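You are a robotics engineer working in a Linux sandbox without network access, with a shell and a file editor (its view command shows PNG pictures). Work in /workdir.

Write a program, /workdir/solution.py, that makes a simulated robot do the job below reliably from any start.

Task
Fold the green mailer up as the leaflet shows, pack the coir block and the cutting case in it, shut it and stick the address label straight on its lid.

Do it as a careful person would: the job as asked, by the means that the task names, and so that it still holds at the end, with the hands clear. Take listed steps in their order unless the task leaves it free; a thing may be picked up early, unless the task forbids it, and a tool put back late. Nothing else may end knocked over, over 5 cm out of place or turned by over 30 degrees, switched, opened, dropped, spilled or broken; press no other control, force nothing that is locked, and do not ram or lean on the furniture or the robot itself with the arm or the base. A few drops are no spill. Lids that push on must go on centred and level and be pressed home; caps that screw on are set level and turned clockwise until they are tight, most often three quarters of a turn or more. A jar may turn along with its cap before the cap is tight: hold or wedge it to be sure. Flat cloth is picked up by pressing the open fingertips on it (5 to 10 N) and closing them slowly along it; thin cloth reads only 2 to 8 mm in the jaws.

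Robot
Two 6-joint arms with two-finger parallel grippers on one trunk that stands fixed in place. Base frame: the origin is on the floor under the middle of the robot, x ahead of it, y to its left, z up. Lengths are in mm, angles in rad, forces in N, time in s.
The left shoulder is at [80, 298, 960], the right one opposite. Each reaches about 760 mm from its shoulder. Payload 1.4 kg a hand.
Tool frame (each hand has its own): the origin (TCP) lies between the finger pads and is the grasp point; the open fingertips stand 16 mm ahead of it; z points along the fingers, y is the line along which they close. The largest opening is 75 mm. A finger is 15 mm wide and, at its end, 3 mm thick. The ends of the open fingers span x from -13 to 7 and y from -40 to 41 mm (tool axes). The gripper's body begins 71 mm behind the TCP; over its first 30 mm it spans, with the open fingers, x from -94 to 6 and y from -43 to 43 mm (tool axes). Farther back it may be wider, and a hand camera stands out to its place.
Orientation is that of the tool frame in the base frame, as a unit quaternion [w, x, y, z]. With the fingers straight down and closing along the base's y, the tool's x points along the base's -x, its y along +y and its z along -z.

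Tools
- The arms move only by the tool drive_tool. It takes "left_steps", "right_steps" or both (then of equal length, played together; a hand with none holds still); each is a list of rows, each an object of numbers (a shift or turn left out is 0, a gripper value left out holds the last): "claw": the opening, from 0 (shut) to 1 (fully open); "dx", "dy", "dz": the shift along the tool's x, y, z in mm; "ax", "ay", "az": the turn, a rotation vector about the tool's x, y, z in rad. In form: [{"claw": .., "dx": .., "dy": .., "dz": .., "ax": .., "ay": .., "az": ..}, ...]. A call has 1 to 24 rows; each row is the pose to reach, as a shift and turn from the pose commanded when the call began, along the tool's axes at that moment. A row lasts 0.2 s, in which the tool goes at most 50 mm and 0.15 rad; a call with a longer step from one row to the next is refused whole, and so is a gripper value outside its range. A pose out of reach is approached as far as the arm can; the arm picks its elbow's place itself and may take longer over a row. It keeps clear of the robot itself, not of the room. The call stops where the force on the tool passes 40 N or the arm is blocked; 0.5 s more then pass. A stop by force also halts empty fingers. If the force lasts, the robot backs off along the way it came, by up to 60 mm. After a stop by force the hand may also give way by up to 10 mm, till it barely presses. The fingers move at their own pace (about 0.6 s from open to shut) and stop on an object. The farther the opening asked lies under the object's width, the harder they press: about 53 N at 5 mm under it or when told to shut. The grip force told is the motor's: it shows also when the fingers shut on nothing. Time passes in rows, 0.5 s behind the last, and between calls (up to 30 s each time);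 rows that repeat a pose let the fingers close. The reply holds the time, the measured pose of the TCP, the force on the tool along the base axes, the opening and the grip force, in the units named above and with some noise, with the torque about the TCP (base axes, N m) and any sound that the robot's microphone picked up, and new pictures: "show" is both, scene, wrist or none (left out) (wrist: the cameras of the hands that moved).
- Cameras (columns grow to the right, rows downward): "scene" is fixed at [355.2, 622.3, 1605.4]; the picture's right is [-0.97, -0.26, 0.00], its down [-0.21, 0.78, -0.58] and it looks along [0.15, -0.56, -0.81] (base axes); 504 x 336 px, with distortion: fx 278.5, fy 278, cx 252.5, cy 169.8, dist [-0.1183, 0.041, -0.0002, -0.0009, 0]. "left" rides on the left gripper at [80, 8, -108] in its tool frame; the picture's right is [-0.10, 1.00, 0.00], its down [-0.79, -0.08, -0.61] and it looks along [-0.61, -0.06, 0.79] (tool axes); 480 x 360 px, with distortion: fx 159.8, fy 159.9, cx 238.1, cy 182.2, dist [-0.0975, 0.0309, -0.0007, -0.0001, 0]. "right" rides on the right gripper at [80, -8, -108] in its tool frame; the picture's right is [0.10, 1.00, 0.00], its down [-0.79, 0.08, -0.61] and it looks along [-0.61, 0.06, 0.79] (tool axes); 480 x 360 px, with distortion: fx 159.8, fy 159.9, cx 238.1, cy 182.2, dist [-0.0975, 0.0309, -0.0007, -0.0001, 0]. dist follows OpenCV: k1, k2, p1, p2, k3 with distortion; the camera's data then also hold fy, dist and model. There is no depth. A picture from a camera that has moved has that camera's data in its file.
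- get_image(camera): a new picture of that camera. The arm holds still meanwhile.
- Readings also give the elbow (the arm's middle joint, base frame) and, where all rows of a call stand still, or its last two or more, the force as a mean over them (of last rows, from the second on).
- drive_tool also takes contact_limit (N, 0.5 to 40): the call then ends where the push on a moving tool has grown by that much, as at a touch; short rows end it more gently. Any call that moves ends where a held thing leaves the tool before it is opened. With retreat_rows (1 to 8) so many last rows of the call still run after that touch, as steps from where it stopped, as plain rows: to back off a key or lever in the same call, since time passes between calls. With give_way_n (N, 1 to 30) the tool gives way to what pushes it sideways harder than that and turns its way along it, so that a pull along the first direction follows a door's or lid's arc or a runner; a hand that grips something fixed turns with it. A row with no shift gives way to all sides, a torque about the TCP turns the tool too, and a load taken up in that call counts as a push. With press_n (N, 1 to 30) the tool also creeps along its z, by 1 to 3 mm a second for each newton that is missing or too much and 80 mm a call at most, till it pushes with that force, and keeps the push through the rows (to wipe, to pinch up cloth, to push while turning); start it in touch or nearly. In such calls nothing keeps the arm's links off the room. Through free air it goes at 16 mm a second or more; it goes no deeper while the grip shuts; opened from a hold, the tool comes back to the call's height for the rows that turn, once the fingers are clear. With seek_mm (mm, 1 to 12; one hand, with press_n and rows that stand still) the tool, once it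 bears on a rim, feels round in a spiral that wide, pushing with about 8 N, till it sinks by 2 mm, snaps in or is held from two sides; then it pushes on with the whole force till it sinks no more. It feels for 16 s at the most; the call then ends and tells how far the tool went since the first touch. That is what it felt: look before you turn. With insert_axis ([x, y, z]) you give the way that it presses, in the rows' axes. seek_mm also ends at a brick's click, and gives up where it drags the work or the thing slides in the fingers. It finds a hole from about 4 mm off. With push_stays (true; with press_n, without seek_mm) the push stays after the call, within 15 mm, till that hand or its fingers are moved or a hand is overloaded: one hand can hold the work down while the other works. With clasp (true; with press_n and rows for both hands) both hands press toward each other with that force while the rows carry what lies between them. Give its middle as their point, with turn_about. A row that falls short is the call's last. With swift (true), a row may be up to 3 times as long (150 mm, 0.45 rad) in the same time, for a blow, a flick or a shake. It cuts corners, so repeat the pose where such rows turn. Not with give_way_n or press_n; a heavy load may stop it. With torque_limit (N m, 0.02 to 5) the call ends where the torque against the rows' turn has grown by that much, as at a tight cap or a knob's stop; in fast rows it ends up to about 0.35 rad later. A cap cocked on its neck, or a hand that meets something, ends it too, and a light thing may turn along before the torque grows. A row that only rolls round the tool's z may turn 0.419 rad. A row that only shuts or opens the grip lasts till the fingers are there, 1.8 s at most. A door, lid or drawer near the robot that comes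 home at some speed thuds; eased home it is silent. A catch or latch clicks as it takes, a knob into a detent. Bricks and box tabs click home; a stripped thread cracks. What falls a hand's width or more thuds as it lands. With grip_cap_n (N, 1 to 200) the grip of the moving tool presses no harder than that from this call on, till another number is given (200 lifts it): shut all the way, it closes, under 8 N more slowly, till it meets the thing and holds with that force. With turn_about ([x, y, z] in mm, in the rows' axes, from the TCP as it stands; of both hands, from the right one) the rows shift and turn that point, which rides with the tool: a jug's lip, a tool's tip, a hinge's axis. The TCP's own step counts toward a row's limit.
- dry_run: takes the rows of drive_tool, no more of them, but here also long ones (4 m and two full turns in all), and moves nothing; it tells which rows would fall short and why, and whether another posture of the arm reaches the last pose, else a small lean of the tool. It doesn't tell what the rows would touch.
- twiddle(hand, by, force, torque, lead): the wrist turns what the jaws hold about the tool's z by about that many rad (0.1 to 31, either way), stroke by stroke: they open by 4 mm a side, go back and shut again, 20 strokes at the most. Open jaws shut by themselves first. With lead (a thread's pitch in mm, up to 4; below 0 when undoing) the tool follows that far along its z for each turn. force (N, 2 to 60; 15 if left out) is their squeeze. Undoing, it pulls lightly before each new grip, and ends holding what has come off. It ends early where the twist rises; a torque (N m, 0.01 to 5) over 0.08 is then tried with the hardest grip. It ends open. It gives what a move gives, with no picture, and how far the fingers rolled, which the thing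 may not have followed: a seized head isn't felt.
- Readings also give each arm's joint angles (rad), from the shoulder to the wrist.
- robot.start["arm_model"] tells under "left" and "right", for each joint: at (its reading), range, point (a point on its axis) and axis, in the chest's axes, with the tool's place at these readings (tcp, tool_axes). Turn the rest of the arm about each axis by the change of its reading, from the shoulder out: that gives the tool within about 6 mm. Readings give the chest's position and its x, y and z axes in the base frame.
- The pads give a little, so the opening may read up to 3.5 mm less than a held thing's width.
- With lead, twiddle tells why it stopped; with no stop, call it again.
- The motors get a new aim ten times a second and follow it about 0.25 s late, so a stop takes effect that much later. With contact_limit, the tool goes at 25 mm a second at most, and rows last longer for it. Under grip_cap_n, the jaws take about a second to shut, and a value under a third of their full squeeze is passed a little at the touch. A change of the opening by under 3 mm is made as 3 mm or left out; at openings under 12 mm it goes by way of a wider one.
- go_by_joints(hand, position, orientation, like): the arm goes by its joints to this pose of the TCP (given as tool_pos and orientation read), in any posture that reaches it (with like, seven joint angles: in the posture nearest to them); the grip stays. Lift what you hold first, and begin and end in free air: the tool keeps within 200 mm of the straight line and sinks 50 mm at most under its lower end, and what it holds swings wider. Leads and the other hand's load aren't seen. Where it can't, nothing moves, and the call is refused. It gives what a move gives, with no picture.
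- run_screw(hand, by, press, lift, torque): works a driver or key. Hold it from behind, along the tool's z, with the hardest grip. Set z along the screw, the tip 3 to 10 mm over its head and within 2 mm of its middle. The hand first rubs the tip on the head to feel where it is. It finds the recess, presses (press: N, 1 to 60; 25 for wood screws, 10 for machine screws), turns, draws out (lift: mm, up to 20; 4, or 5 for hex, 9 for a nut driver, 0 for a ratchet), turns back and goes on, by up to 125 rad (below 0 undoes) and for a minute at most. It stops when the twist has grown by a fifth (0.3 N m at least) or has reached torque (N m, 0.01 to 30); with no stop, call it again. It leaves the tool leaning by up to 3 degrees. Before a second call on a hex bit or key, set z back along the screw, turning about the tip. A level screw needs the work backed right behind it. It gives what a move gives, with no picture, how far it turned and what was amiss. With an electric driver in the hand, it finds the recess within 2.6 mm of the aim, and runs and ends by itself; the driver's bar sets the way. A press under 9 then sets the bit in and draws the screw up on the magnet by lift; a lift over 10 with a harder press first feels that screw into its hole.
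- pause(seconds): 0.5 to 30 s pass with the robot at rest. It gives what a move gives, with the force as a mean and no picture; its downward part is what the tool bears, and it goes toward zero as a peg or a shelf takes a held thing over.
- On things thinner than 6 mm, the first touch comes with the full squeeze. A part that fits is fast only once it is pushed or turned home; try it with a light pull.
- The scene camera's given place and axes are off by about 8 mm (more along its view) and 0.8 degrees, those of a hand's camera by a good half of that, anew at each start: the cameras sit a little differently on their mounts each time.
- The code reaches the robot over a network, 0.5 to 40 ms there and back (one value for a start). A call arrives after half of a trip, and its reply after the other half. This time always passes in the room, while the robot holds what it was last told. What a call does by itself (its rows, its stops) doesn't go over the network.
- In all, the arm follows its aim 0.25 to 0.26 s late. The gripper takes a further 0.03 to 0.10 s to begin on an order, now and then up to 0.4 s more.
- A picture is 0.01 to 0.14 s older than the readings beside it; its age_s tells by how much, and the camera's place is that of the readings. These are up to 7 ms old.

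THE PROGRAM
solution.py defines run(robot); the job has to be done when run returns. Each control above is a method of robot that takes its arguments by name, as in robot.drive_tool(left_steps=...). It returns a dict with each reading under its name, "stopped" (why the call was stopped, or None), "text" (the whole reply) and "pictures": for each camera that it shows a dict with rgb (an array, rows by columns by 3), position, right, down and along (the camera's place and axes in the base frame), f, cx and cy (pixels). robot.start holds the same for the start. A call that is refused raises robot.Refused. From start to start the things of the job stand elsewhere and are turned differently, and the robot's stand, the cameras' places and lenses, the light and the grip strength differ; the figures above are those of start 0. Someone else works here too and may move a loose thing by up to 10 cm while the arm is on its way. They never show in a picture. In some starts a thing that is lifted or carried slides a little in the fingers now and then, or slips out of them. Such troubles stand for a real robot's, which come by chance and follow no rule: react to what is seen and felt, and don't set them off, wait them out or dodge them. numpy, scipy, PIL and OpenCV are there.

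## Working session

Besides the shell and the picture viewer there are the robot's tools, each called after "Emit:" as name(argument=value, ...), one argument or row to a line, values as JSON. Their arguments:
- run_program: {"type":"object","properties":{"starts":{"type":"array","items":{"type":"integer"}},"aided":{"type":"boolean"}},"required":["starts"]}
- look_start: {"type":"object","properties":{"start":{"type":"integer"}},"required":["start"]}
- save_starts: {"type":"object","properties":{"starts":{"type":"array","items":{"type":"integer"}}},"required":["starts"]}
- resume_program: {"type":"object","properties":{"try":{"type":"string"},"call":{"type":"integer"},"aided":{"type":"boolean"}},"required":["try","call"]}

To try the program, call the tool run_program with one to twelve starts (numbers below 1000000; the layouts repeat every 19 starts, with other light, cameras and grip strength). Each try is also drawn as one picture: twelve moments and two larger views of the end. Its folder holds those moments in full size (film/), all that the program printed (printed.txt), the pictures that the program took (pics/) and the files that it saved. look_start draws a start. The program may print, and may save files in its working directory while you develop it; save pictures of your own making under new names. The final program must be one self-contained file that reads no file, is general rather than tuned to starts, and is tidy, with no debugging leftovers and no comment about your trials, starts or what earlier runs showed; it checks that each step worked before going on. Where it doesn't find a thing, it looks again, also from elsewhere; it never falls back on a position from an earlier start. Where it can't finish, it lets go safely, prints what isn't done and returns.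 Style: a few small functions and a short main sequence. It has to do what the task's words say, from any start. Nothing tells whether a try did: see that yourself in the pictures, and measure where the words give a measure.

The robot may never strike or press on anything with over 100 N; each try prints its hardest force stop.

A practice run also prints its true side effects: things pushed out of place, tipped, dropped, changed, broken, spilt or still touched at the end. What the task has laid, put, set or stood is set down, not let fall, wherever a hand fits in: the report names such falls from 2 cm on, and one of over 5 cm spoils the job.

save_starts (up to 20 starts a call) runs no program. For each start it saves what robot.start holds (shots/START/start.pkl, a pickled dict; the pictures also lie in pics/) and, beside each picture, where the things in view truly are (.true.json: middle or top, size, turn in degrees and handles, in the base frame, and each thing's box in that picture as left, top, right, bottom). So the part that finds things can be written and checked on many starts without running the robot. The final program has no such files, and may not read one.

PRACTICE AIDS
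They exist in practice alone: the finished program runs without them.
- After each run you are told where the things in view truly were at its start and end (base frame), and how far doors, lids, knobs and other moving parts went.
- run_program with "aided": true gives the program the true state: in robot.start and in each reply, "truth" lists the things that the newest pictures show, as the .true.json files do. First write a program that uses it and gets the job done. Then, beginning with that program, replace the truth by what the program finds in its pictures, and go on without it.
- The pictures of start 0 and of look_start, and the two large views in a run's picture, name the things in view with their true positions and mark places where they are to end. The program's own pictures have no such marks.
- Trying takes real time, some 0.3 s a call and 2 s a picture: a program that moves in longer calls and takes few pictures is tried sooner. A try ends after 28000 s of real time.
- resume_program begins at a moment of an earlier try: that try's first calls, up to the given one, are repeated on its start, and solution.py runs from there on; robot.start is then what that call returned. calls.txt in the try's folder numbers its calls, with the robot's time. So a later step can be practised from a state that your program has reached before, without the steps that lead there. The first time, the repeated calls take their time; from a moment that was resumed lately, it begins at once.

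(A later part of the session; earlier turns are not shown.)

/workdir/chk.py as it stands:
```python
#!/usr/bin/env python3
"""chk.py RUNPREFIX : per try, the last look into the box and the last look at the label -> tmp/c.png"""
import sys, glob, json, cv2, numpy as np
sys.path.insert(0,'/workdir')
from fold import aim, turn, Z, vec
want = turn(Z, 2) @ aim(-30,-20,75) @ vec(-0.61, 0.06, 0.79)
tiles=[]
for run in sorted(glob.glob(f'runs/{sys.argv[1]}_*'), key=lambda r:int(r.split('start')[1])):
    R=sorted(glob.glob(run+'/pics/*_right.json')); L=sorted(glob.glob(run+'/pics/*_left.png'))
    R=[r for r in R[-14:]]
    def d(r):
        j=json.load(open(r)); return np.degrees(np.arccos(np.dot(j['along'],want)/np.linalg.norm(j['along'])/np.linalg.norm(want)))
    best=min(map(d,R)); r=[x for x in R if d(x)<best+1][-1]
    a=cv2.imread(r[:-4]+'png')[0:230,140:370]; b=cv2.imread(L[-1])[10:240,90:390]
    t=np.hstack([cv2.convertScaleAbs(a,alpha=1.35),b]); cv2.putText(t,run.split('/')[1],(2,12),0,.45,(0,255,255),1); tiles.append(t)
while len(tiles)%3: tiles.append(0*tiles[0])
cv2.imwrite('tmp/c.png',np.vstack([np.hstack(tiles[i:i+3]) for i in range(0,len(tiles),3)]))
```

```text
truly, parts that move: green mailer right front ear turns from 90 (shut) to 0 (open) degrees: -0 at the start, -34.7 to 151 on the way, 89.4 at the end; green mailer right inner wall turns from 90 (shut) to 0 (open) degrees: -0 at the start, -0 to 110.8 on the way, 90.6 at the end; green mailer right wall top turns from 90 (shut) to 0 (open) degrees: -0 at the start, -0.1 to 98.9 on the way, 88.7 at the end; green mailer right back ear turns from 90 (shut) to 0 (open) degrees: 0 at the start, -6.3 to 159.9 on the way, 89.5 at the end; green mailer right lid wing turns from 90 (shut) to 0 (open) degrees: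 0 at the start, 0 to 156.3 on the way, 91.8 at the end; green mailer right outer wall turns from 90 (shut) to 0 (open) degrees: -0 at the start, -0.4 to 90.4 on the way, 89.5 at the end; green mailer front wall turns from 90 (shut) to 0 (open) degrees: 0 at the start, 0 to 150.4 on the way, 89.3 at the end; green mailer back wall turns from 90 (shut) to 0 (open) degrees: -0 at the start, -0 to 91.3 on the way, 91.2 at the end

start 81: the program ran to its end; ended at 816 s after 391 calls; force stops 0; side effects: none; picture: runs/112_start81/film.png
truly, at the start (base frame, mm): green mailer middle [384.0, 103.0, 736.0], turned -84.0 degrees; coir block middle [635.0, 342.0, 743.0], turned -144.0 degrees; green mailer inside top [388.0, 103.0, 738.0], turned -84.0 degrees; cutting case middle [537.0, 347.0, 743.0], turned 96.0 degrees; address label middle [350.0, -298.0, 810.0], turned -76.0 degrees; green mailer right front ear middle [317.0, -20.0, 736.0], turned to -0.0 degrees (shut 90.0, open 0.0); green mailer right wall top middle [401.0, -54.0, 736.0], turned to -0.0 degrees (shut 90.0, open 0.0); green mailer right outer wall middle [398.0, -22.0, 736.0], turned to -0.0 degrees (shut 90.0, open 0.0); green mailer right inner wall middle [405.0, -86.0, 736.0], turned to -0.0 degrees (shut 90.0, open 0.0); green mailer front wall middle [304.0, 94.0, 736.0], turned to 0.0 degrees (shut 90.0, open 0.0); green mailer right back ear middle [476.0, -3.0, 736.0], turned to 0.0 degrees (shut 90.0, open 0.0); label feeder middle [397.0, -287.0, 772.0], turned -76.0 degrees; green mailer back wall middle [465.0, 112.0, 736.0], turned to -0.0 degrees (shut 90.0, open 0.0); green mailer left front ear middle [293.0, 209.0, 736.0], turned to -0.0 degrees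 (shut 90.0, open 0.0); green mailer right lid wing middle [555.0, 15.0, 736.0], turned to 0.0 degrees (shut 90.0, open 0.0); green mailer left outer wall middle [371.0, 228.0, 736.0], turned to -0.0 degrees (shut 90.0, open 0.0)
truly, at the end (base frame, mm): green mailer inside top [487.0, -63.0, 738.0], turned -93.0 degrees; address label middle [476.0, -64.0, 795.0], turned 83.0 degrees; label feeder middle [397.0, -287.0, 772.0], turned -76.0 degrees; green mailer right wall top middle [478.0, -155.0, 796.0], turned to 87.5 degrees (shut 90.0, open 0.0); green mailer right outer wall middle [477.0, -158.0, 766.0], turned to 89.5 degrees (shut 90.0, open 0.0); green mailer right inner wall middle [478.0, -151.0, 767.0], turned to 91.8 degrees (shut 90.0, open 0.0); green mailer right lid wing middle [479.0, -147.0, 772.0], turned to 89.2 degrees (shut 90.0, open 0.0); green mailer front wall middle [431.0, -59.0, 766.0], turned to 89.3 degrees (shut 90.0, open 0.0); green mailer lid middle [483.0, -62.0, 793.0], turned to 91.4 degrees (shut 90.0, open 0.0); green mailer tuck flap middle [434.0, -59.0, 765.0], turned to 88.1 degrees (shut 90.0, open 0.0); green mailer left wall top middle [488.0, 30.0, 796.0], turned to 85.6 degrees (shut 90.0, open 0.0); green mailer left front ear middle [459.0, 32.0, 765.0], turned to 89.4 degrees (shut 90.0, open 0.0)
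truly, parts that move: green mailer right front ear turns from 90 (shut) to 0 (open) degrees: -0 at the start, -30.3 to 152.9 on the way, 89.4 at the end; green mailer right wall top turns from 90 (shut) to 0 (open) degrees: -0 at the start, -0.1 to 98.8 on the way, 87.5 at the end; green mailer right outer wall turns from 90 (shut) to 0 (open) degrees: -0 at the start, -0.8 to 90.4 on the way, 89.5 at the end; green mailer right inner wall turns from 90 (shut) to 0 (open) degrees: -0 at the start, -0 to 110.3 on the way, 91.8 at the end; green mailer front wall turns from 90 (shut) to 0 (open) degrees: 0 at the start, 0 to 149.3 on the way, 89.3 at the end; green mailer right back ear turns from 90 (shut) to 0 (open) degrees: 0 at the start, -6.2 to 157.3 on the way, 89.5 at the end; green mailer back wall turns from 90 (shut) to 0 (open) degrees: -0 at the start, -0 to 91.3 on the way, 91.2 at the end; green mailer left front ear turns from 90 (shut) to 0 (open) degrees: -0 at the start, -30.3 to 153.5 on the way, 89.4 at the end

start 95: the program ran to its end; ended at 845 s after 407 calls; force stops 0; side effects: none; picture: runs/112_start95/film.png
truly, at the start (base frame, mm): green mailer middle [463.0, 121.0, 736.0], turned -82.0 degrees; coir block middle [461.0, 426.0, 743.0], turned -86.0 degrees; green mailer inside top [467.0, 121.0, 738.0], turned -82.0 degrees; cutting case middle [566.0, 416.0, 743.0], turned 76.0 degrees; address label middle [530.0, -239.0, 810.0], turned -115.0 degrees; green mailer right front ear middle [399.0, -3.0, 736.0], turned to -0.0 degrees (shut 90.0, open 0.0); green mailer front wall middle [383.0, 110.0, 736.0], turned to 0.0 degrees (shut 90.0, open 0.0); green mailer right outer wall middle [480.0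, -3.0, 736.0], turned to -0.0 degrees (shut 90.0, open 0.0); green mailer right wall top middle [484.0, -36.0, 736.0], turned to -0.0 degrees (shut 90.0, open 0.0); green mailer right inner wall middle [488.0, -68.0, 736.0], turned to -0.0 degrees (shut 90.0, open 0.0); green mailer left front ear middle [369.0, 224.0, 736.0], turned to -0.0 degrees (shut 90.0, open 0.0); green mailer right back ear middle [557.0, 18.0, 736.0], turned to 0.0 degrees (shut 90.0, open 0.0); green mailer back wall middle [544.0, 132.0, 736.0], turned to -0.0 degrees (shut 90.0, open 0.0); green mailer left outer wall middle [446.0, 245.0, 736.0], turned to -0.0 degrees (shut 90.0, open 0.0); green mailer left inner wall middle [438.0, 310.0, 736.0], turned to -0.0 degrees (shut 90.0, open 0.0); green mailer left wall top middle [442.0, 278.0, 736.0], turned to -0.0 degrees (shut 90.0, open 0.0)
truly, at the end (base frame, mm): green mailer inside top [515.0, -53.0, 738.0], turned -87.0 degrees; address label middle [510.0, -55.0, 795.0], turned -87.0 degrees; label feeder middle [575.0, -259.0, 772.0], turned -116.0 degrees; green mailer right wall top middle [516.0, -146.0, 796.0], turned to 88.2 degrees (shut 90.0, open 0.0); green mailer right outer wall middle [516.0, -149.0, 766.0], turned to 89.5 degrees (shut 90.0, open 0.0); green mailer right inner wall middle [516.0, -142.0, 767.0], turned to 91.1 degrees (shut 90.0, open 0.0); green mailer right lid wing middle [516.0, -137.0, 772.0], turned to 92.3 degrees (shut 90.0, open 0.0); green mailer front wall middle [459.0, -56.0, 766.0], turned to 89.3 degrees (shut 90.0, open 0.0); green mailer tuck flap middle [462.0, -56.0, 765.0], turned to 88.1 degrees (shut 90.0, open 0.0); green mailer lid middle [511.0, -53.0, 793.0], turned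 to 91.5 degrees (shut 90.0, open 0.0); green mailer left wall top middle [506.0, 39.0, 796.0], turned to 82.7 degrees (shut 90.0, open 0.0)
truly, parts that move: green mailer right front ear turns from 90 (shut) to 0 (open) degrees: -0 at the start, -31 to 153.1 on the way, 89.4 at the end; green mailer front wall turns from 90 (shut) to 0 (open) degrees: 0 at the start, 0 to 149.4 on the way, 89.3 at the end; green mailer right outer wall turns from 90 (shut) to 0 (open) degrees: -0 at the start, -0.8 to 90.4 on the way, 89.5 at the end; green mailer right wall top turns from 90 (shut) to 0 (open) degrees: -0 at the start, -0.1 to 98.9 on the way, 88.2 at the end; green mailer right inner wall turns from 90 (shut) to 0 (open) degrees: -0 at the start, -0 to 109.5 on the way, 91.1 at the end; green mailer left front ear turns from 90 (shut) to 0 (open) degrees: -0 at the start, -31 to 155.2 on the way, 89.4 at the end; green mailer right back ear turns from 90 (shut) to 0 (open) degrees: 0 at the start, -6.3 to 159.1 on the way, 89.5 at the end; green mailer back wall turns from 90 (shut) to 0 (open) degrees: -0 at the start, -0 to 91.3 on the way, 91.2 at the end

start 96: the program ran to its end; ended at 834 s after 406 calls; force stops 0; side effects: none; picture: runs/112_start96/film.png
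truly, at the start (base frame, mm): green mailer middle [459.0, 185.0, 736.0], turned -107.0 degrees; coir block middle [328.0, 377.0, 743.0], turned 101.0 degrees; green mailer inside top [463.0, 184.0, 738.0], turned -107.0 degrees; cutting case middle [597.0, 492.0, 743.0], turned -92.0 degrees; address label middle [519.0, -181.0, 810.0], turned -115.0 degrees; green mailer right front ear middle [350.0, 98.0, 736.0], turned to -0.0 degrees (shut 90.0, open 0.0); green mailer right inner wall middle [404.0, 3.0, 736.0], turned to -0.0 degrees (shut 90.0, open 0.0); green mailer right wall top middle [413.0, 33.0, 736.0], turned to -0.0 degrees (shut 90.0, open 0.0); green mailer right outer wall middle [423.0, 65.0, 736.0], turned to -0.0 degrees (shut 90.0, open 0.0); green mailer front wall middle [382.0, 208.0, 736.0], turned to 0.0 degrees (shut 90.0, open 0.0); green mailer left front ear middle [417.0, 318.0, 736.0], turned to -0.0 degrees (shut 90.0, open 0.0); green mailer right back ear middle [502.0, 52.0, 736.0], turned to 0.0 degrees (shut 90.0, open 0.0); green mailer left outer wall middle [496.0, 305.0, 736.0], turned to -0.0 degrees (shut 90.0, open 0.0); green mailer left wall top middle [505.0, 336.0, 736.0], turned to -0.0 degrees (shut 90.0, open 0.0); green mailer left inner wall middle [515.0, 367.0, 736.0], turned to -0.0 degrees (shut 90.0, open 0.0); green mailer back wall middle [537.0, 161.0, 736.0], turned to -0.0 degrees (shut 90.0, open 0.0)
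truly, at the end (base frame, mm): green mailer inside top [490.0, -13.0, 738.0], turned -88.0 degrees; address label middle [484.0, -13.0, 795.0], turned -88.0 degrees; label feeder middle [564.0, -202.0, 772.0], turned -116.0 degrees; green mailer right wall top middle [490.0, -106.0, 796.0], turned to 85.2 degrees (shut 90.0, open 0.0); green mailer right outer wall middle [490.0, -109.0, 766.0], turned to 89.5 degrees (shut 90.0, open 0.0); green mailer left wall top middle [482.0, 79.0, 796.0], turned to 89.8 degrees (shut 90.0, open 0.0); green mailer right inner wall middle [489.0, -102.0, 767.0], turned to 94.1 degrees (shut 90.0, open 0.0); green mailer right lid wing middle [490.0, -96.0, 772.0], turned to 94.8 degrees (shut 90.0, open 0.0); green mailer left outer wall middle [482.0, 83.0, 766.0], turned to 89.5 degrees (shut 90.0, open 0.0); green mailer left inner wall middle [482.0, 76.0, 767.0], turned to 89.5 degrees (shut 90.0, open 0.0)
truly, parts that move: green mailer right front ear turns from 90 (shut) to 0 (open) degrees: -0 at the start, -33.2 to 155 on the way, 89.4 at the end; green mailer right inner wall turns from 90 (shut) to 0 (open) degrees: -0 at the start, -0 to 111.8 on the way, 94.1 at the end; green mailer right wall top turns from 90 (shut) to 0 (open) degrees: -0 at the start, -0.1 to 99 on the way, 85.2 at the end; green mailer right outer wall turns from 90 (shut) to 0 (open) degrees: -0 at the start, -1.1 to 90.4 on the way, 89.5 at the end; green mailer front wall turns from 90 (shut) to 0 (open) degrees: 0 at the start, 0 to 150.1 on the way, 89.3 at the end; green mailer left front ear turns from 90 (shut) to 0 (open) degrees: -0 at the start, -33.2 to 153.4 on the way, 89.4 at the end; green mailer right back ear turns from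 90 (shut) to 0 (open) degrees: 0 at the start, -5.8 to 160.8 on the way, 89.5 at the end; green mailer left outer wall turns from 90 (shut) to 0 (open) degrees: -0 at the start, -4.8 to 90.4 on the way, 89.5 at the end

start 97: the program ran to its end; ended at 842 s after 409 calls; force stops 0; side effects: none; picture: runs/112_start97/film.png
truly, at the start (base frame, mm): green mailer middle [387.0, 83.0, 736.0], turned -36.0 degrees; coir block middle [473.0, 383.0, 743.0], turned -163.0 degrees; green mailer inside top [390.0, 87.0, 738.0], turned -36.0 degrees; cutting case middle [344.0, 350.0, 743.0], turned -178.0 degrees; address label middle [283.0, -281.0, 810.0], turned -100.0 degrees; green mailer front wall middle [340.0, 18.0, 736.0], turned to 0.0 degrees (shut 90.0, open 0.0); green mailer left lid wing middle [395.0, 276.0, 736.0], turned to 0.0 degrees (shut 90.0, open 0.0); green mailer left back ear middle [340.0, 215.0, 736.0], turned to 0.0 degrees (shut 90.0, open 0.0); green mailer left front ear middle [247.0, 86.0, 736.0], turned to -0.0 degrees (shut 90.0, open 0.0); green mailer left inner wall middle [233.0, 194.0, 736.0], turned to -0.0 degrees (shut 90.0, open 0.0); green mailer left wall top middle [258.0, 176.0, 736.0], turned to -0.0 degrees (shut 90.0, open 0.0); green mailer right front ear middle [434.0, -48.0, 736.0], turned to -0.0 degrees (shut 90.0, open 0.0); green mailer left outer wall middle [285.0, 157.0, 736.0], turned to -0.0 degrees (shut 90.0, open 0.0); green mailer lid middle [481.0, 214.0, 736.0], turned to -0.0 degrees (shut 90.0, open 0.0); green mailer back wall middle [434.0, 149.0, 736.0], turned to -0.0 degrees (shut 90.0, open 0.0); green mailer right outer wall middle [489.0, 10.0, 736.0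], turned to -0.0 degrees (shut 90.0, open 0.0)
truly, at the end (base frame, mm): green mailer inside top [484.0, -42.0, 738.0], turned -93.0 degrees; address label middle [470.0, -46.0, 795.0], turned -90.0 degrees; label feeder middle [329.0, -288.0, 772.0], turned -101.0 degrees; green mailer right wall top middle [475.0, -134.0, 796.0], turned to 84.8 degrees (shut 90.0, open 0.0); green mailer right front ear middle [446.0, -132.0, 765.0], turned to 89.4 degrees (shut 90.0, open 0.0); green mailer right outer wall middle [475.0, -137.0, 766.0], turned to 89.5 degrees (shut 90.0, open 0.0); green mailer right inner wall middle [475.0, -130.0, 767.0], turned to 94.5 degrees (shut 90.0, open 0.0); green mailer right lid wing middle [477.0, -125.0, 772.0], turned to 91.3 degrees (shut 90.0, open 0.0); green mailer left wall top middle [484.0, 51.0, 796.0], turned to 87.0 degrees (shut 90.0, open 0.0); green mailer left outer wall middle [484.0, 55.0, 766.0], turned to 89.5 degrees (shut 90.0, open 0.0); green mailer front wall middle [428.0, -39.0, 766.0], turned to 89.3 degrees (shut 90.0, open 0.0); green mailer lid middle [480.0, -41.0, 793.0], turned to 91.5 degrees (shut 90.0, open 0.0); green mailer tuck flap middle [431.0, -39.0, 765.0], turned to 88.1 degrees (shut 90.0, open 0.0); green mailer left inner wall middle [484.0, 47.0, 767.0], turned to 92.3 degrees (shut 90.0, open 0.0)
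truly, parts that move: green mailer front wall turns from 90 (shut) to 0 (open) degrees: 0 at the start, 0 to 149.2 on the way, 89.3 at the end; green mailer left lid wing turns from 90 (shut) to 0 (open) degrees: 0 at the start, 0 to 172 on the way, 103.3 at the end; green mailer left back ear turns from 90 (shut) to 0 (open) degrees: 0 at the start, -1.2 to 155.9 on the way, 89.5 at the end; green mailer left front ear turns from 90 (shut) to 0 (open) degrees: -0 at the start, -30 to 156.8 on the way, 89.4 at the end; green mailer left inner wall turns from 90 (shut) to 0 (open) degrees: -0 at the start, -0 to 110.2 on the way, 92.3 at the end; green mailer left wall top turns from 90 (shut) to 0 (open) degrees: -0 at the start, -0 to 99.4 on the way, 87 at the end; green mailer right front ear turns from 90 (shut) to 0 (open) degrees: -0 at the start, -30 to 150.7 on the way, 89.4 at the end; green mailer left outer wall turns from 90 (shut) to 0 (open) degrees: -0 at the start, -6.2 to 90.4 on the way, 89.5 at the end
stick_label: the label was not seen over the lid

start 98: the program ran to its end; ended at 837 s after 404 calls; force stops 0; side effects: none; picture: runs/112_start98/film.png
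truly, at the start (base frame, mm): green mailer middle [493.0, 11.0, 736.0], turned -86.0 degrees; coir block middle [382.0, 247.0, 743.0], turned 113.0 degrees; green mailer inside top [497.0, 12.0, 738.0], turned -86.0 degrees; cutting case middle [548.0, 414.0, 743.0], turned -24.0 degrees; address label middle [489.0, -334.0, 810.0], turned -73.0 degrees; green mailer left front ear middle [405.0, 120.0, 736.0], turned to -0.0 degrees (shut 90.0, open 0.0); green mailer right front ear middle [422.0, -109.0, 736.0], turned to -0.0 degrees (shut 90.0, open 0.0); green mailer left wall top middle [481.0, 169.0, 736.0], turned to -0.0 degrees (shut 90.0, open 0.0); green mailer left inner wall middle [478.0, 201.0, 736.0], turned to -0.0 degrees (shut 90.0, open 0.0); green mailer front wall middle [412.0, 5.0, 736.0], turned to 0.0 degrees (shut 90.0, open 0.0); green mailer left outer wall middle [483.0, 137.0, 736.0], turned to -0.0 degrees (shut 90.0, open 0.0); green mailer right outer wall middle [502.0, -114.0, 736.0], turned to -0.0 degrees (shut 90.0, open 0.0); green mailer right wall top middle [504.0, -146.0, 736.0], turned to -0.0 degrees (shut 90.0, open 0.0); green mailer right inner wall middle [507.0, -178.0, 736.0], turned to -0.0 degrees (shut 90.0, open 0.0); green mailer left back ear middle [563.0, 132.0, 736.0], turned to 0.0 degrees (shut 90.0, open 0.0); green mailer right back ear middle [581.0, -97.0, 736.0], turned to 0.0 degrees (shut 90.0, open 0.0)
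truly, at the end (base frame, mm): green mailer inside top [506.0, -49.0, 738.0], turned -90.0 degrees; address label middle [501.0, -53.0, 795.0], turned -90.0 degrees; label feeder middle [535.0, -320.0, 772.0], turned -73.0 degrees; green mailer right wall top middle [503.0, -142.0, 795.0], turned to 90.8 degrees (shut 90.0, open 0.0); green mailer right outer wall middle [503.0, -145.0, 766.0], turned to 89.5 degrees (shut 90.0, open 0.0); green mailer right inner wall middle [503.0, -138.0, 767.0], turned to 88.5 degrees (shut 90.0, open 0.0); green mailer right lid wing middle [504.0, -132.0, 772.0], turned to 93.3 degrees (shut 90.0, open 0.0); green mailer front wall middle [451.0, -50.0, 766.0], turned to 89.3 degrees (shut 90.0, open 0.0); green mailer tuck flap middle [454.0, -50.0, 765.0], turned to 88.1 degrees (shut 90.0, open 0.0); green mailer lid middle [503.0, -49.0, 793.0], turned to 91.5 degrees (shut 90.0, open 0.0); green mailer left wall top middle [502.0, 44.0, 796.0], turned to 86.0 degrees (shut 90.0, open 0.0); green mailer left outer wall middle [502.0, 47.0, 766.0], turned to 89.5 degrees (shut 90.0, open 0.0)
truly, parts that move: green mailer left front ear turns from 90 (shut) to 0 (open) degrees: -0 at the start, -31.3 to 155.7 on the way, 89.4 at the end; green mailer right front ear turns from 90 (shut) to 0 (open) degrees: -0 at the start, -31.3 to 151.6 on the way, 89.4 at the end; green mailer left wall top turns from 90 (shut) to 0 (open) degrees: -0 at the start, -4 to 99.4 on the way, 86 at the end; green mailer left inner wall turns from 90 (shut) to 0 (open) degrees: -0 at the start, -3.9 to 110.8 on the way, 93.3 at the end; green mailer front wall turns from 90 (shut) to 0 (open) degrees: 0 at the start, 0 to 149.6 on the way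, 89.3 at the end; green mailer left outer wall turns from 90 (shut) to 0 (open) degrees: -0 at the start, -4.9 to 90.4 on the way, 89.5 at the end; green mailer right outer wall turns from 90 (shut) to 0 (open) degrees: -0 at the start, -1.5 to 90.4 on the way, 89.5 at the end; green mailer right wall top turns from 90 (shut) to 0 (open) degrees: -0 at the start, -0.1 to 99 on the way, 90.8 at the end

start 99: the program ran to its end; ended at 1031 s after 491 calls; force stops 0; side effects: none; picture: runs/112_start99/film.png
truly, at the start (base frame, mm): green mailer middle [491.0, 171.0, 736.0], turned -161.0 degrees; coir block middle [415.0, 470.0, 743.0], turned 130.0 degrees; green mailer inside top [492.0, 167.0, 738.0], turned -161.0 degrees; cutting case middle [574.0, 413.0, 743.0], turned 163.0 degrees; address label middle [378.0, -250.0, 810.0], turned -98.0 degrees; green mailer right front ear middle [356.0, 208.0, 736.0], turned to -0.0 degrees (shut 90.0, open 0.0); green mailer right inner wall middle [311.0, 108.0, 736.0], turned to -0.0 degrees (shut 90.0, open 0.0); green mailer front wall middle [464.0, 247.0, 736.0], turned to 0.0 degrees (shut 90.0, open 0.0); green mailer right back ear middle [409.0, 58.0, 736.0], turned to 0.0 degrees (shut 90.0, open 0.0); green mailer right wall top middle [341.0, 119.0, 736.0], turned to -0.0 degrees (shut 90.0, open 0.0); green mailer right lid wing middle [444.0, -16.0, 736.0], turned to 0.0 degrees (shut 90.0, open 0.0); green mailer right outer wall middle [372.0, 129.0, 736.0], turned to -0.0 degrees (shut 90.0, open 0.0); green mailer left front ear middle [573.0, 284.0, 736.0], turned to -0.0 degrees (shut 90.0, open 0.0); label feeder middle [426.0, -257.0, 772.0], turned -98.0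 degrees; green mailer back wall middle [518.0, 94.0, 736.0], turned to -0.0 degrees (shut 90.0, open 0.0); green mailer lid middle [544.0, 19.0, 736.0], turned to -0.0 degrees (shut 90.0, open 0.0)
truly, at the end (base frame, mm): green mailer inside top [500.0, -35.0, 738.0], turned -88.0 degrees; address label middle [496.0, -35.0, 795.0], turned -86.0 degrees; label feeder middle [426.0, -257.0, 772.0], turned -98.0 degrees; green mailer right wall top middle [500.0, -127.0, 796.0], turned to 84.0 degrees (shut 90.0, open 0.0); green mailer right outer wall middle [500.0, -131.0, 766.0], turned to 89.6 degrees (shut 90.0, open 0.0); green mailer right inner wall middle [500.0, -124.0, 768.0], turned to 95.3 degrees (shut 90.0, open 0.0); green mailer right lid wing middle [501.0, -119.0, 772.0], turned to 91.4 degrees (shut 90.0, open 0.0); green mailer left wall top middle [493.0, 58.0, 796.0], turned to 89.1 degrees (shut 90.0, open 0.0); green mailer left outer wall middle [493.0, 61.0, 766.0], turned to 89.5 degrees (shut 90.0, open 0.0); green mailer left inner wall middle [493.0, 54.0, 767.0], turned to 90.2 degrees (shut 90.0, open 0.0); green mailer front wall middle [445.0, -37.0, 766.0], turned to 89.3 degrees (shut 90.0, open 0.0); green mailer tuck flap middle [448.0, -37.0, 765.0], turned to 88.1 degrees (shut 90.0, open 0.0); green mailer lid middle [497.0, -35.0, 793.0], turned to 91.4 degrees (shut 90.0, open 0.0)
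truly, parts that move: green mailer right front ear turns from 90 (shut) to 0 (open) degrees: -0 at the start, -33.1 to 154.9 on the way, 89.4 at the end; green mailer right inner wall turns from 90 (shut) to 0 (open) degrees: -0 at the start, -0.6 to 111.3 on the way, 95.3 at the end; green mailer front wall turns from 90 (shut) to 0 (open) degrees: 0 at the start, 0 to 150 on the way, 89.3 at the end; green mailer right back ear turns from 90 (shut) to 0 (open) degrees: 0 at the start, -5.8 to 172 on the way, 89.5 at the end; green mailer right wall top turns from 90 (shut) to 0 (open) degrees: -0 at the start, -0.7 to 98 on the way, 84 at the end; green mailer right lid wing turns from 90 (shut) to 0 (open) degrees: 0 at the start, -1 to 155.4 on the way, 91.4 at the end; green mailer right outer wall turns from 90 (shut) to 0 (open) degrees: -0 at the start, -1 to 90.5 on the way, 89.6 at the end; green mailer left front ear turns from 90 (shut) to 0 (open) degrees: -0 at the start, -33.1 to 154.4 on the way, 89.4 at the end
crease_walls: the front wall is not in the right hand
fold_right_side: the flap has slid in the left hand
```

```bash
cd /workdir && ./chk.py 112; for r in runs/112_*; do echo $r: $(cat $r/printed.txt | tr '\n' '|'); done; grep -n -i "force" runs/112_start77/calls.txt | head -5;  grep -n -i "stop" runs/112_start77/calls.txt runs/112_start79/calls.txt | head; head -5 runs/112_start77/calls.txt
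```

```text
runs/112_start75:
runs/112_start76:
runs/112_start77:
runs/112_start78:
runs/112_start79:
runs/112_start80:
runs/112_start81:
runs/112_start95:
runs/112_start96:
runs/112_start97: stick_label: the label was not seen over the lid|
runs/112_start98:
runs/112_start99: crease_walls: the front wall is not in the right hand|fold_right_side: the flap has slid in the left hand|
1 0.0 s get_image
2 0.1 s get_image
3 0.1 s get_image
4 6.4 s drive_tool
5 11.5 s drive_tool
```

View /workdir/tmp/c.png

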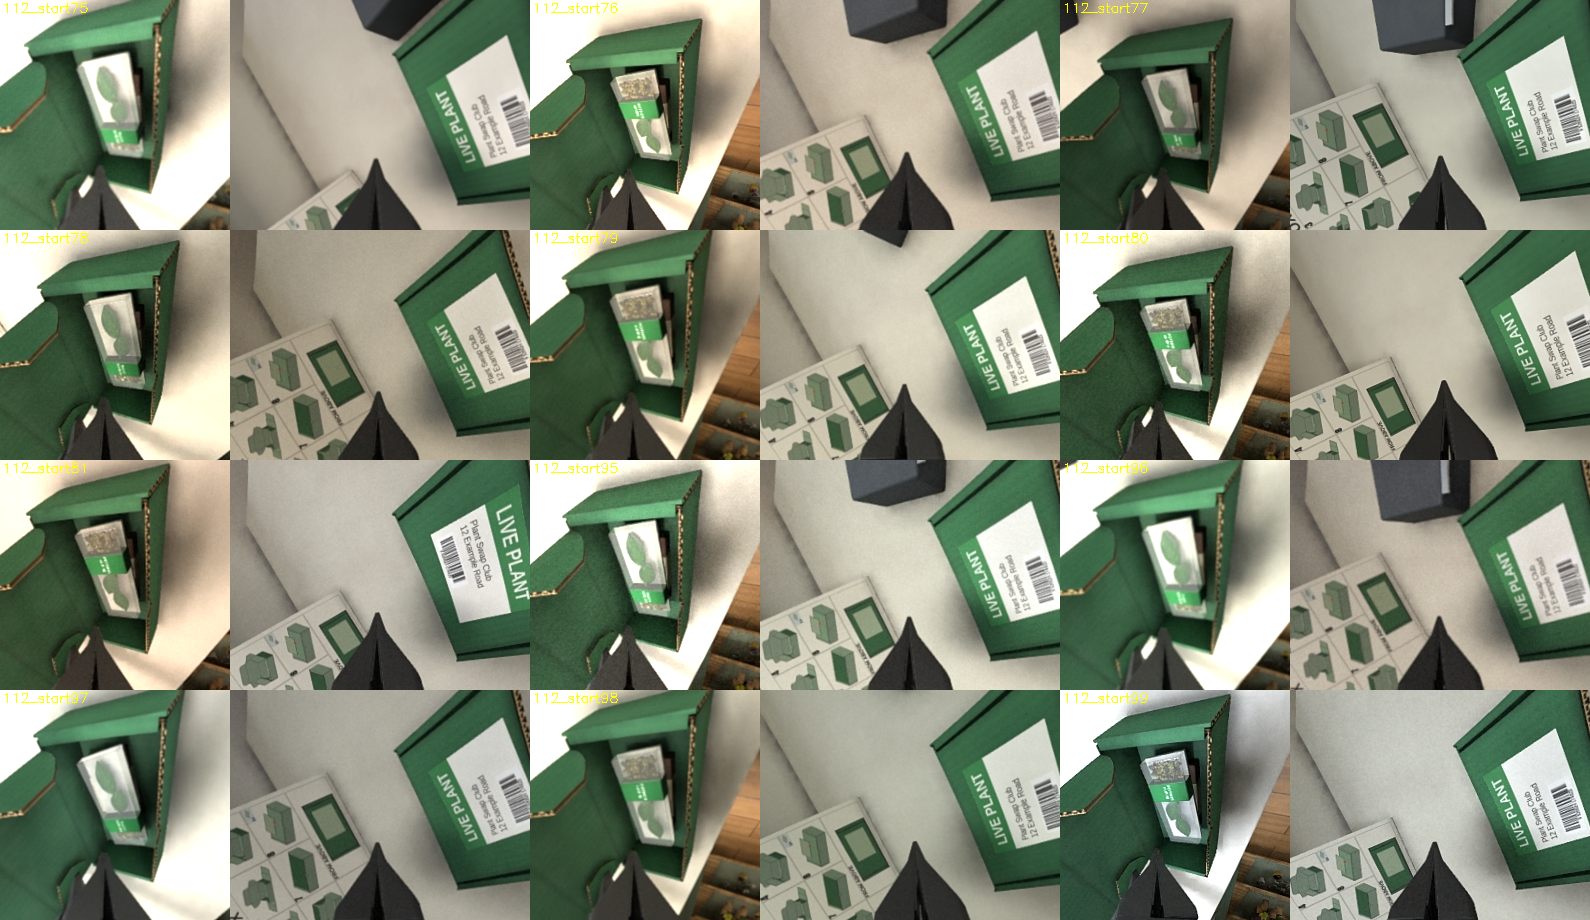

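```bash
cd /workdir && cat src/8q_label.py src/9_main.py; ls runs/112_start78/film; ls runs/112_start78/pics | grep png | tail -14;  ls runs/112_start97/pics | grep png | tail -14; ls runs/112_start81/pics | grep png | tail -14
```

```text
# ---------------------------------------------------------------- the label

LID_TOP = 61
DABBING = aim(-12, 22, 55)


@dataclass
class LabelHold:
    """How the right hand takes the label: at its left (1) or right (-1) free corner, and how it is turned."""
    corner: int
    heading: float
    roll: float
    pitch: float
    flip: float                                              # the label's turn on the lid

    @property
    def place(self):
        return Pose(LID_TOP * Z, turn(Z, self.flip))

    def way(self, pitch, z=0, **more):
        return Way(vec(-25, (42 - 3 * sin(self.heading) ** 2) * self.corner, z), turn(Z, self.heading) @ aim(pitch - 90, 0, self.roll), **more)

    def laying(self, z=5, **more):
        return self.way(13 + abs(self.heading) / 8, z, **more)

    def hanging(self, z):
        """The label's pose while it hangs from the fingers, which are at a height."""
        way = self.laying(0)
        R = turn(unit(np.cross(way.p, Z)), 10) @ turn(np.cross(Z, way.R[:, 2]) / norm(way.R[:2, 2]), 13 + abs(self.heading) / 8)
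        return Pose(way.p + z * Z - R @ way.p, R)

    def peeling(self, outer=0, deeper=0):
        """The grip, and waypoints that lift the label off from there, its short edge first."""
        grip = self.way(self.pitch, gap=30 + self.pitch / 6)
        grip.p += outer * vec(-0.4, self.corner, 0) + deeper * (grip.R[:, 2] - Z)
        lifts = ((1, 0, 5, 8), (2, 1, 10, 18), (4, 2, 16, 28), (6, 4, 24, 26), (10, 6, 36, 15), (12, 12, 52, 0), (8, 16, 70, 0))
        return grip, [Way(grip.p + vec(u, -self.corner * v, z + self.pitch / 6),
                          grip.R @ turn(Z, roll * self.corner * cos(self.heading))) for u, v, z, roll in lifts]

    def pinning(self, z):
        """The left fingertips over the label's far side."""
        return Way(self.place((22, -10 * self.corner, z)), DABBING)


def plan_label(rig, label):
    """The hold with which the right arm best reaches both the feeder and the lid."""
    left, right = rig.arms
    box = cKDTree(card_points(right.frame, rig.angles))

    def spheres(arm, way, frame):
        return arm.spheres(arm.joints(frame(way.p), frame.R @ way.R), 20)

    def merit(hold):
        grip, lifts = hold.peeling()
        spare = [ease(rig, right, way, label) for way in (grip, behind(grip, 35), lifts[2], lifts[-1])]
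        lids = [right.frame @ hold.place @ Pose(NIL, turn(Z, skew)) for skew in (-8, 8)]
        spare += [ease(rig, right, way, *lids) for way in (hold.laying(), behind(hold.laying(), 20))]
        spare += [clearance(spheres(right, way, label), box).min() / 2 + 4 for way in (grip, lifts[2])]
        between = spheres(left, hold.pinning(0), right.frame)[:, None] - spheres(right, hold.laying(), right.frame @ hold.place)
        spare.append((norm(between, axis=2) - RADII[:, None] - RADII)[len(HAND):].min() / 6 - 2)
        return 2 * min(*spare, 6) - abs(hold.heading + 5 * hold.corner) / 30 - hold.pitch / 6 - hold.flip / 180

    options = product((-1, 1), range(-15, 91, 15), (-90, 90), (15, 22, 30, 38, 45), (0, 180))
    return max((LabelHold(corner, -corner * skew, *rest) for corner, skew, *rest in options), key=merit)


def peel(rig, label, grip, lifts):
    """Raise the label's corner with the lower finger, pinch it and lift; if it clings to the feeder, let it go again."""
    right, upward = rig.right, grip.R[:, 1] * np.sign(grip.R[2, 1])
    pinched = Way(grip.p - 5 * grip.R[2, 2] * Z, gap=0)
    rig.go(right, behind(grip, 30), grip, Way(pinched.p + upward * grip.gap / 2), frame=label, step=10)
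    rig.go(right, pinched, Way(), Way(), frame=label, step=5, grip_cap_n=200)
    rig.go(right, *lifts[:5], Way(), Way(), frame=label, step=4)
    if right.lag[2] < -15:
        rig.go(right, lifts[1], pinched, grip, Way(), behind(grip, 35), frame=label, step=6)
        return False
    rig.go(right, *lifts[5:], frame=label, step=6)
    return True


def label_on_feeder(rig, height):
    """The label's pose as the right hand sees it from a height above its last place, or None."""
    right, label = rig.right, rig.things['label']
    over = ROOM.inverse(label.p) + 30 * unit((label.p - shoulder(right.side)) * vec(1, 1, 0)) + height * Z
    rig.travel(right, Way(over, outstretched(right, label.p)), ROOM)
    label, score = search_thing(rig.view(right), 'label', label, 40, 30)
    return label if score > 0.45 else None


def take_label(rig):
    """Peel the label off its feeder by a corner."""
    right = rig.right
    right.holds = None
    label = label_on_feeder(rig, 90) or find_thing(rig, 'label') and label_on_feeder(rig, 90)
    if label is None:
        raise Trouble('the label could not be made out')
    rig.things['label'], rig.feeder = label, feeder_points(label)
    rig.label_hold = plan_label(rig, label)
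    tries = [rig.label_hold.peeling(outer, 2 * (rig.tries % 3)) for outer in (0, 4, 7)]
    rig.travel(right, behind(tries[0][0], 35), label)
    rig.settle(right)
    for grip, lifts in tries:
        if peel(rig, label, grip, lifts):
            right.holds, right.grasped = 'label', 0
            return
    raise Trouble('the label did not come off the feeder')


def label_offset(view, expected):
    """How the label lies in its own plane, relative to where it is expected."""
    view.pose = ROOM @ expected.inverse @ view.pose
    pose, score = search_thing(view, 'label on green', ROOM, 24, 35)
    if score < 0.45:
        raise Trouble('the label was not seen over the lid')
    return ROOM.inverse @ pose


OVER_LID = Way(vec(75, -8, 140), aim(-25, 25, 60), gap=0)


def lay_label(rig, hold):
    """Set the label straight over the lid and lower it; return the frame in which the hand then is."""
    left, right = rig.arms
    frame = levelled(right.frame) @ hold.place
    rig.travel(right, hold.laying(80), frame)
    rig.travel(left, OVER_LID)
    for _ in range(2):
        rig.go(right, hold.laying(72), hold.laying(64), frame=frame, step=6)
        offset = label_offset(rig.look(left), frame @ hold.hanging(64))
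        frame = levelled(left.frame) @ hold.place @ offset.inverse
    with suppress(Trouble):                                  # from here on the label sticks
        rig.go(right, hold.laying(64), hold.laying(8), frame=frame, step=6)
        offset = label_offset(rig.look(left), frame @ Pose(2 * Z, np.eye(3)))
        better = levelled(left.frame) @ hold.place @ offset.inverse
        if norm((better.p - frame.p)[:2]) > 8 or abs(wrap(better.yaw - frame.yaw)) > 2.5:
            frame = better
            rig.go(right, hold.laying(8), frame=frame, step=6)
            rig.look(left)
    return frame


def dab(point, force=6):
    return [Way(point + 20 * Z), *touch_down(point + Z)[1:], Way(push=-force * Z), Way(push=-force * Z)]


def leave_label(rig, hold, frame):
    """Open the right fingers and draw them out from under the label's corner, backwards if the arm can."""
    right, way = rig.right, hold.laying(7, gap=8)
    right.holds = None
    with suppress(Trouble):
        rig.go(right, way, Way(), frame=frame)
    exits = [unit(share * hold.corner * Y - way.R[:, 2]) for share in (0, 1, 4)]
    out = max(exits, key=lambda out: min(ease(rig, right, Way(way.p + 30 * out, way.R), frame), 2))
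    for shift in (15 * out, 28 * out, 36 * out + 10 * Z):
        with suppress(Trouble):
            rig.go(right, Way(way.p + shift), frame=frame, step=5)


def stick_label(rig):
    """Lay the label on the lid, pin it with the left fingertips and let go."""
    left = rig.left
    if rig.right.holds != 'label' or label_on_feeder(rig, 170):
        take_label(rig)
    hold = rig.label_hold
    frame = lay_label(rig, hold)
    with suppress(Trouble):
        rig.go(rig.right, hold.laying(), frame=frame, step=4)
        rig.go(left, hold.pinning(45))
        rig.go(left, *dab(hold.pinning(0).p), Way(push=-3 * Z), frame=levelled(left.frame))
    leave_label(rig, hold, frame)


def smooth_label(rig):
    """Dab the label down all over, and see that it lies straight."""
    left, place = rig.left, rig.label_hold.place
    lift_off(rig, left, 30)
    rig.travel(left, Way((40, 110, 150), DABBING, gap=0))
    rest(rig, rig.right)
    for u, v in ((0, 0), (25, -38), (25, 38), (0, 38), (0, -38), (-25, 0), (-25, -38), (-25, 38)):
        with suppress(Trouble):
            rig.go(left, *dab(vec(u, v, 0)), Way(), Way(vec(u, v, 20)), frame=levelled(left.frame) @ place)
    rig.travel(left, OVER_LID)
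    offset = label_offset(rig.look(left), levelled(left.frame) @ place)
    rest(rig, left)
    if abs(offset.yaw) > 5:
        print('Not done: the label is not straight')


# ---------------------------------------------------------------- the job

STEPS = {                                                    # each with the hinges that it may leave half bent
    calibrate: (),
    find_feeder: (),
    clear_table: (),
    crease_walls: ('floor', 'back', 'front'),
    fold_front: ('front', 'floor'),
    fold_back: ('back', 'floor', 'lid'),
    fold_right_ears: ('back', 'lid', 'right back ear', 'right front ear'),
    fold_right_side: ('right outer', 'right top', 'right inner', 'back', 'lid'),
    lean_lid_back: ('lid',),
    fold_left_ears: ('lid', 'left back ear', 'left front ear'),
    fold_left_side: ('left outer', 'left top', 'left inner'),
    turn_for_packing: (),
    pack_block: (),
    pack_case: (),
    turn_for_shutting: (),
    fold_wings: ('lid', 'right wing'),
    centre_contents: (),
    shut_lid: ('lid', 'flap'),
    stick_label: (),
    smooth_label: ()}


def release(rig, arm):
    """Set down or let go what a hand holds, unless it is the label."""
    if arm.holds in CONTENTS and arm.width > 30:
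        with suppress(Trouble):
            rig.go(arm, Way(arm.here(ROOM).p * vec(1, 1, 0) + 4 * Z), frame=ROOM, step=5, contact_limit=10)
    if rig.angles[arm.name + ' wing'] > 120:
        rig.bend({arm.name + ' wing': 103}, 1)
    if arm.holds != 'label':
        gap, arm.holds = min(arm.width + (36 if arm.holds == 'lid' else 16), 75), None
        with suppress(Trouble):
            rig.go(arm, Way(gap=gap), Way(), grip_cap_n=200)


def withdraw(rig):
    """Free the hands and take them away; at first the left keeps the lid with its wing."""
    left = rig.left
    keeps = left.holds == 'lid' and left.width > 3.7 and rig.tries < 2
    arms = [rig.right] if keeps else rig.arms
    for arm in arms:
        arm.lever = NIL
        release(rig, arm)
    for arm in arms:
        with suppress(Trouble):
            rig.go(arm, behind(arm.here(), 70), step=12)
        with suppress(Trouble):
            rig.go(arm, Way(arm.here().p + 50 * Z))
    for arm in arms:
        with suppress(Trouble):
            rest(rig, arm, arm.gap)


def review(rig, hinges):
    """See afresh where the mailer is and how some of its hinges stand."""
    for arm in rig.arms[::-1] if 'right' in hinges[0] else rig.arms:
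        with suppress(Trouble):
            if arm.holds:
                continue
            rig.travel(arm, Way((-110, 150 * arm.side, 190), aim(-10, 15 * arm.side, -30 * arm.side), gap=0))
            rig.bend({name: rig.angles[name] for name in hinges}, 15)
            for name in hinges:
                rig.look(arm, *({name: angle} for angle in ((0, 16) if name == 'floor' else (0, 30, 60, 95))))
            return rest(rig, arm)
    raise Trouble('the mailer was not seen')


def attempt(rig, step):
    """Do a step, beginning it anew where it goes wrong; return whether it is done."""
    for rig.tries in range(5):
        try:
            if rig.tries and STEPS[step]:
                review(rig, STEPS[step])
            step(rig)
            return True
        except Trouble as trouble:
            print(f'{step.__name__}: {trouble}')
            withdraw(rig)
    return False


def run(robot):
    rig, steps = Rig(robot), list(STEPS)
    while steps and attempt(rig, steps[0]):
        del steps[0]
    if steps:
        print('Not done:', ', '.join(step.__name__.replace('_', ' ') for step in steps))
00_0s.png
01_21s.png
02_62s.png
03_94s.png
04_140s.png
05_182s.png
06_258s.png
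07_327s.png
08_458s.png
09_565s.png
10_734s.png
11_796s.png
327_right.png
336_left.png
348_right.png
357_right.png
360_right.png
367_right.png
377_right.png
387_right.png
389_right.png
401_left.png
403_left.png
405_left.png
407_left.png
428_left.png
360_right.png
364_right.png
370_right.png
381_right.png
390_right.png
392_right.png
404_left.png
414_right.png
416_right.png
428_left.png
430_left.png
432_left.png
434_left.png
455_left.png
330_left.png
336_right.png
345_left.png
357_right.png
366_right.png
369_right.png
376_right.png
386_right.png
396_right.png
398_right.png
412_left.png
414_left.png
416_left.png
437_left.png
```

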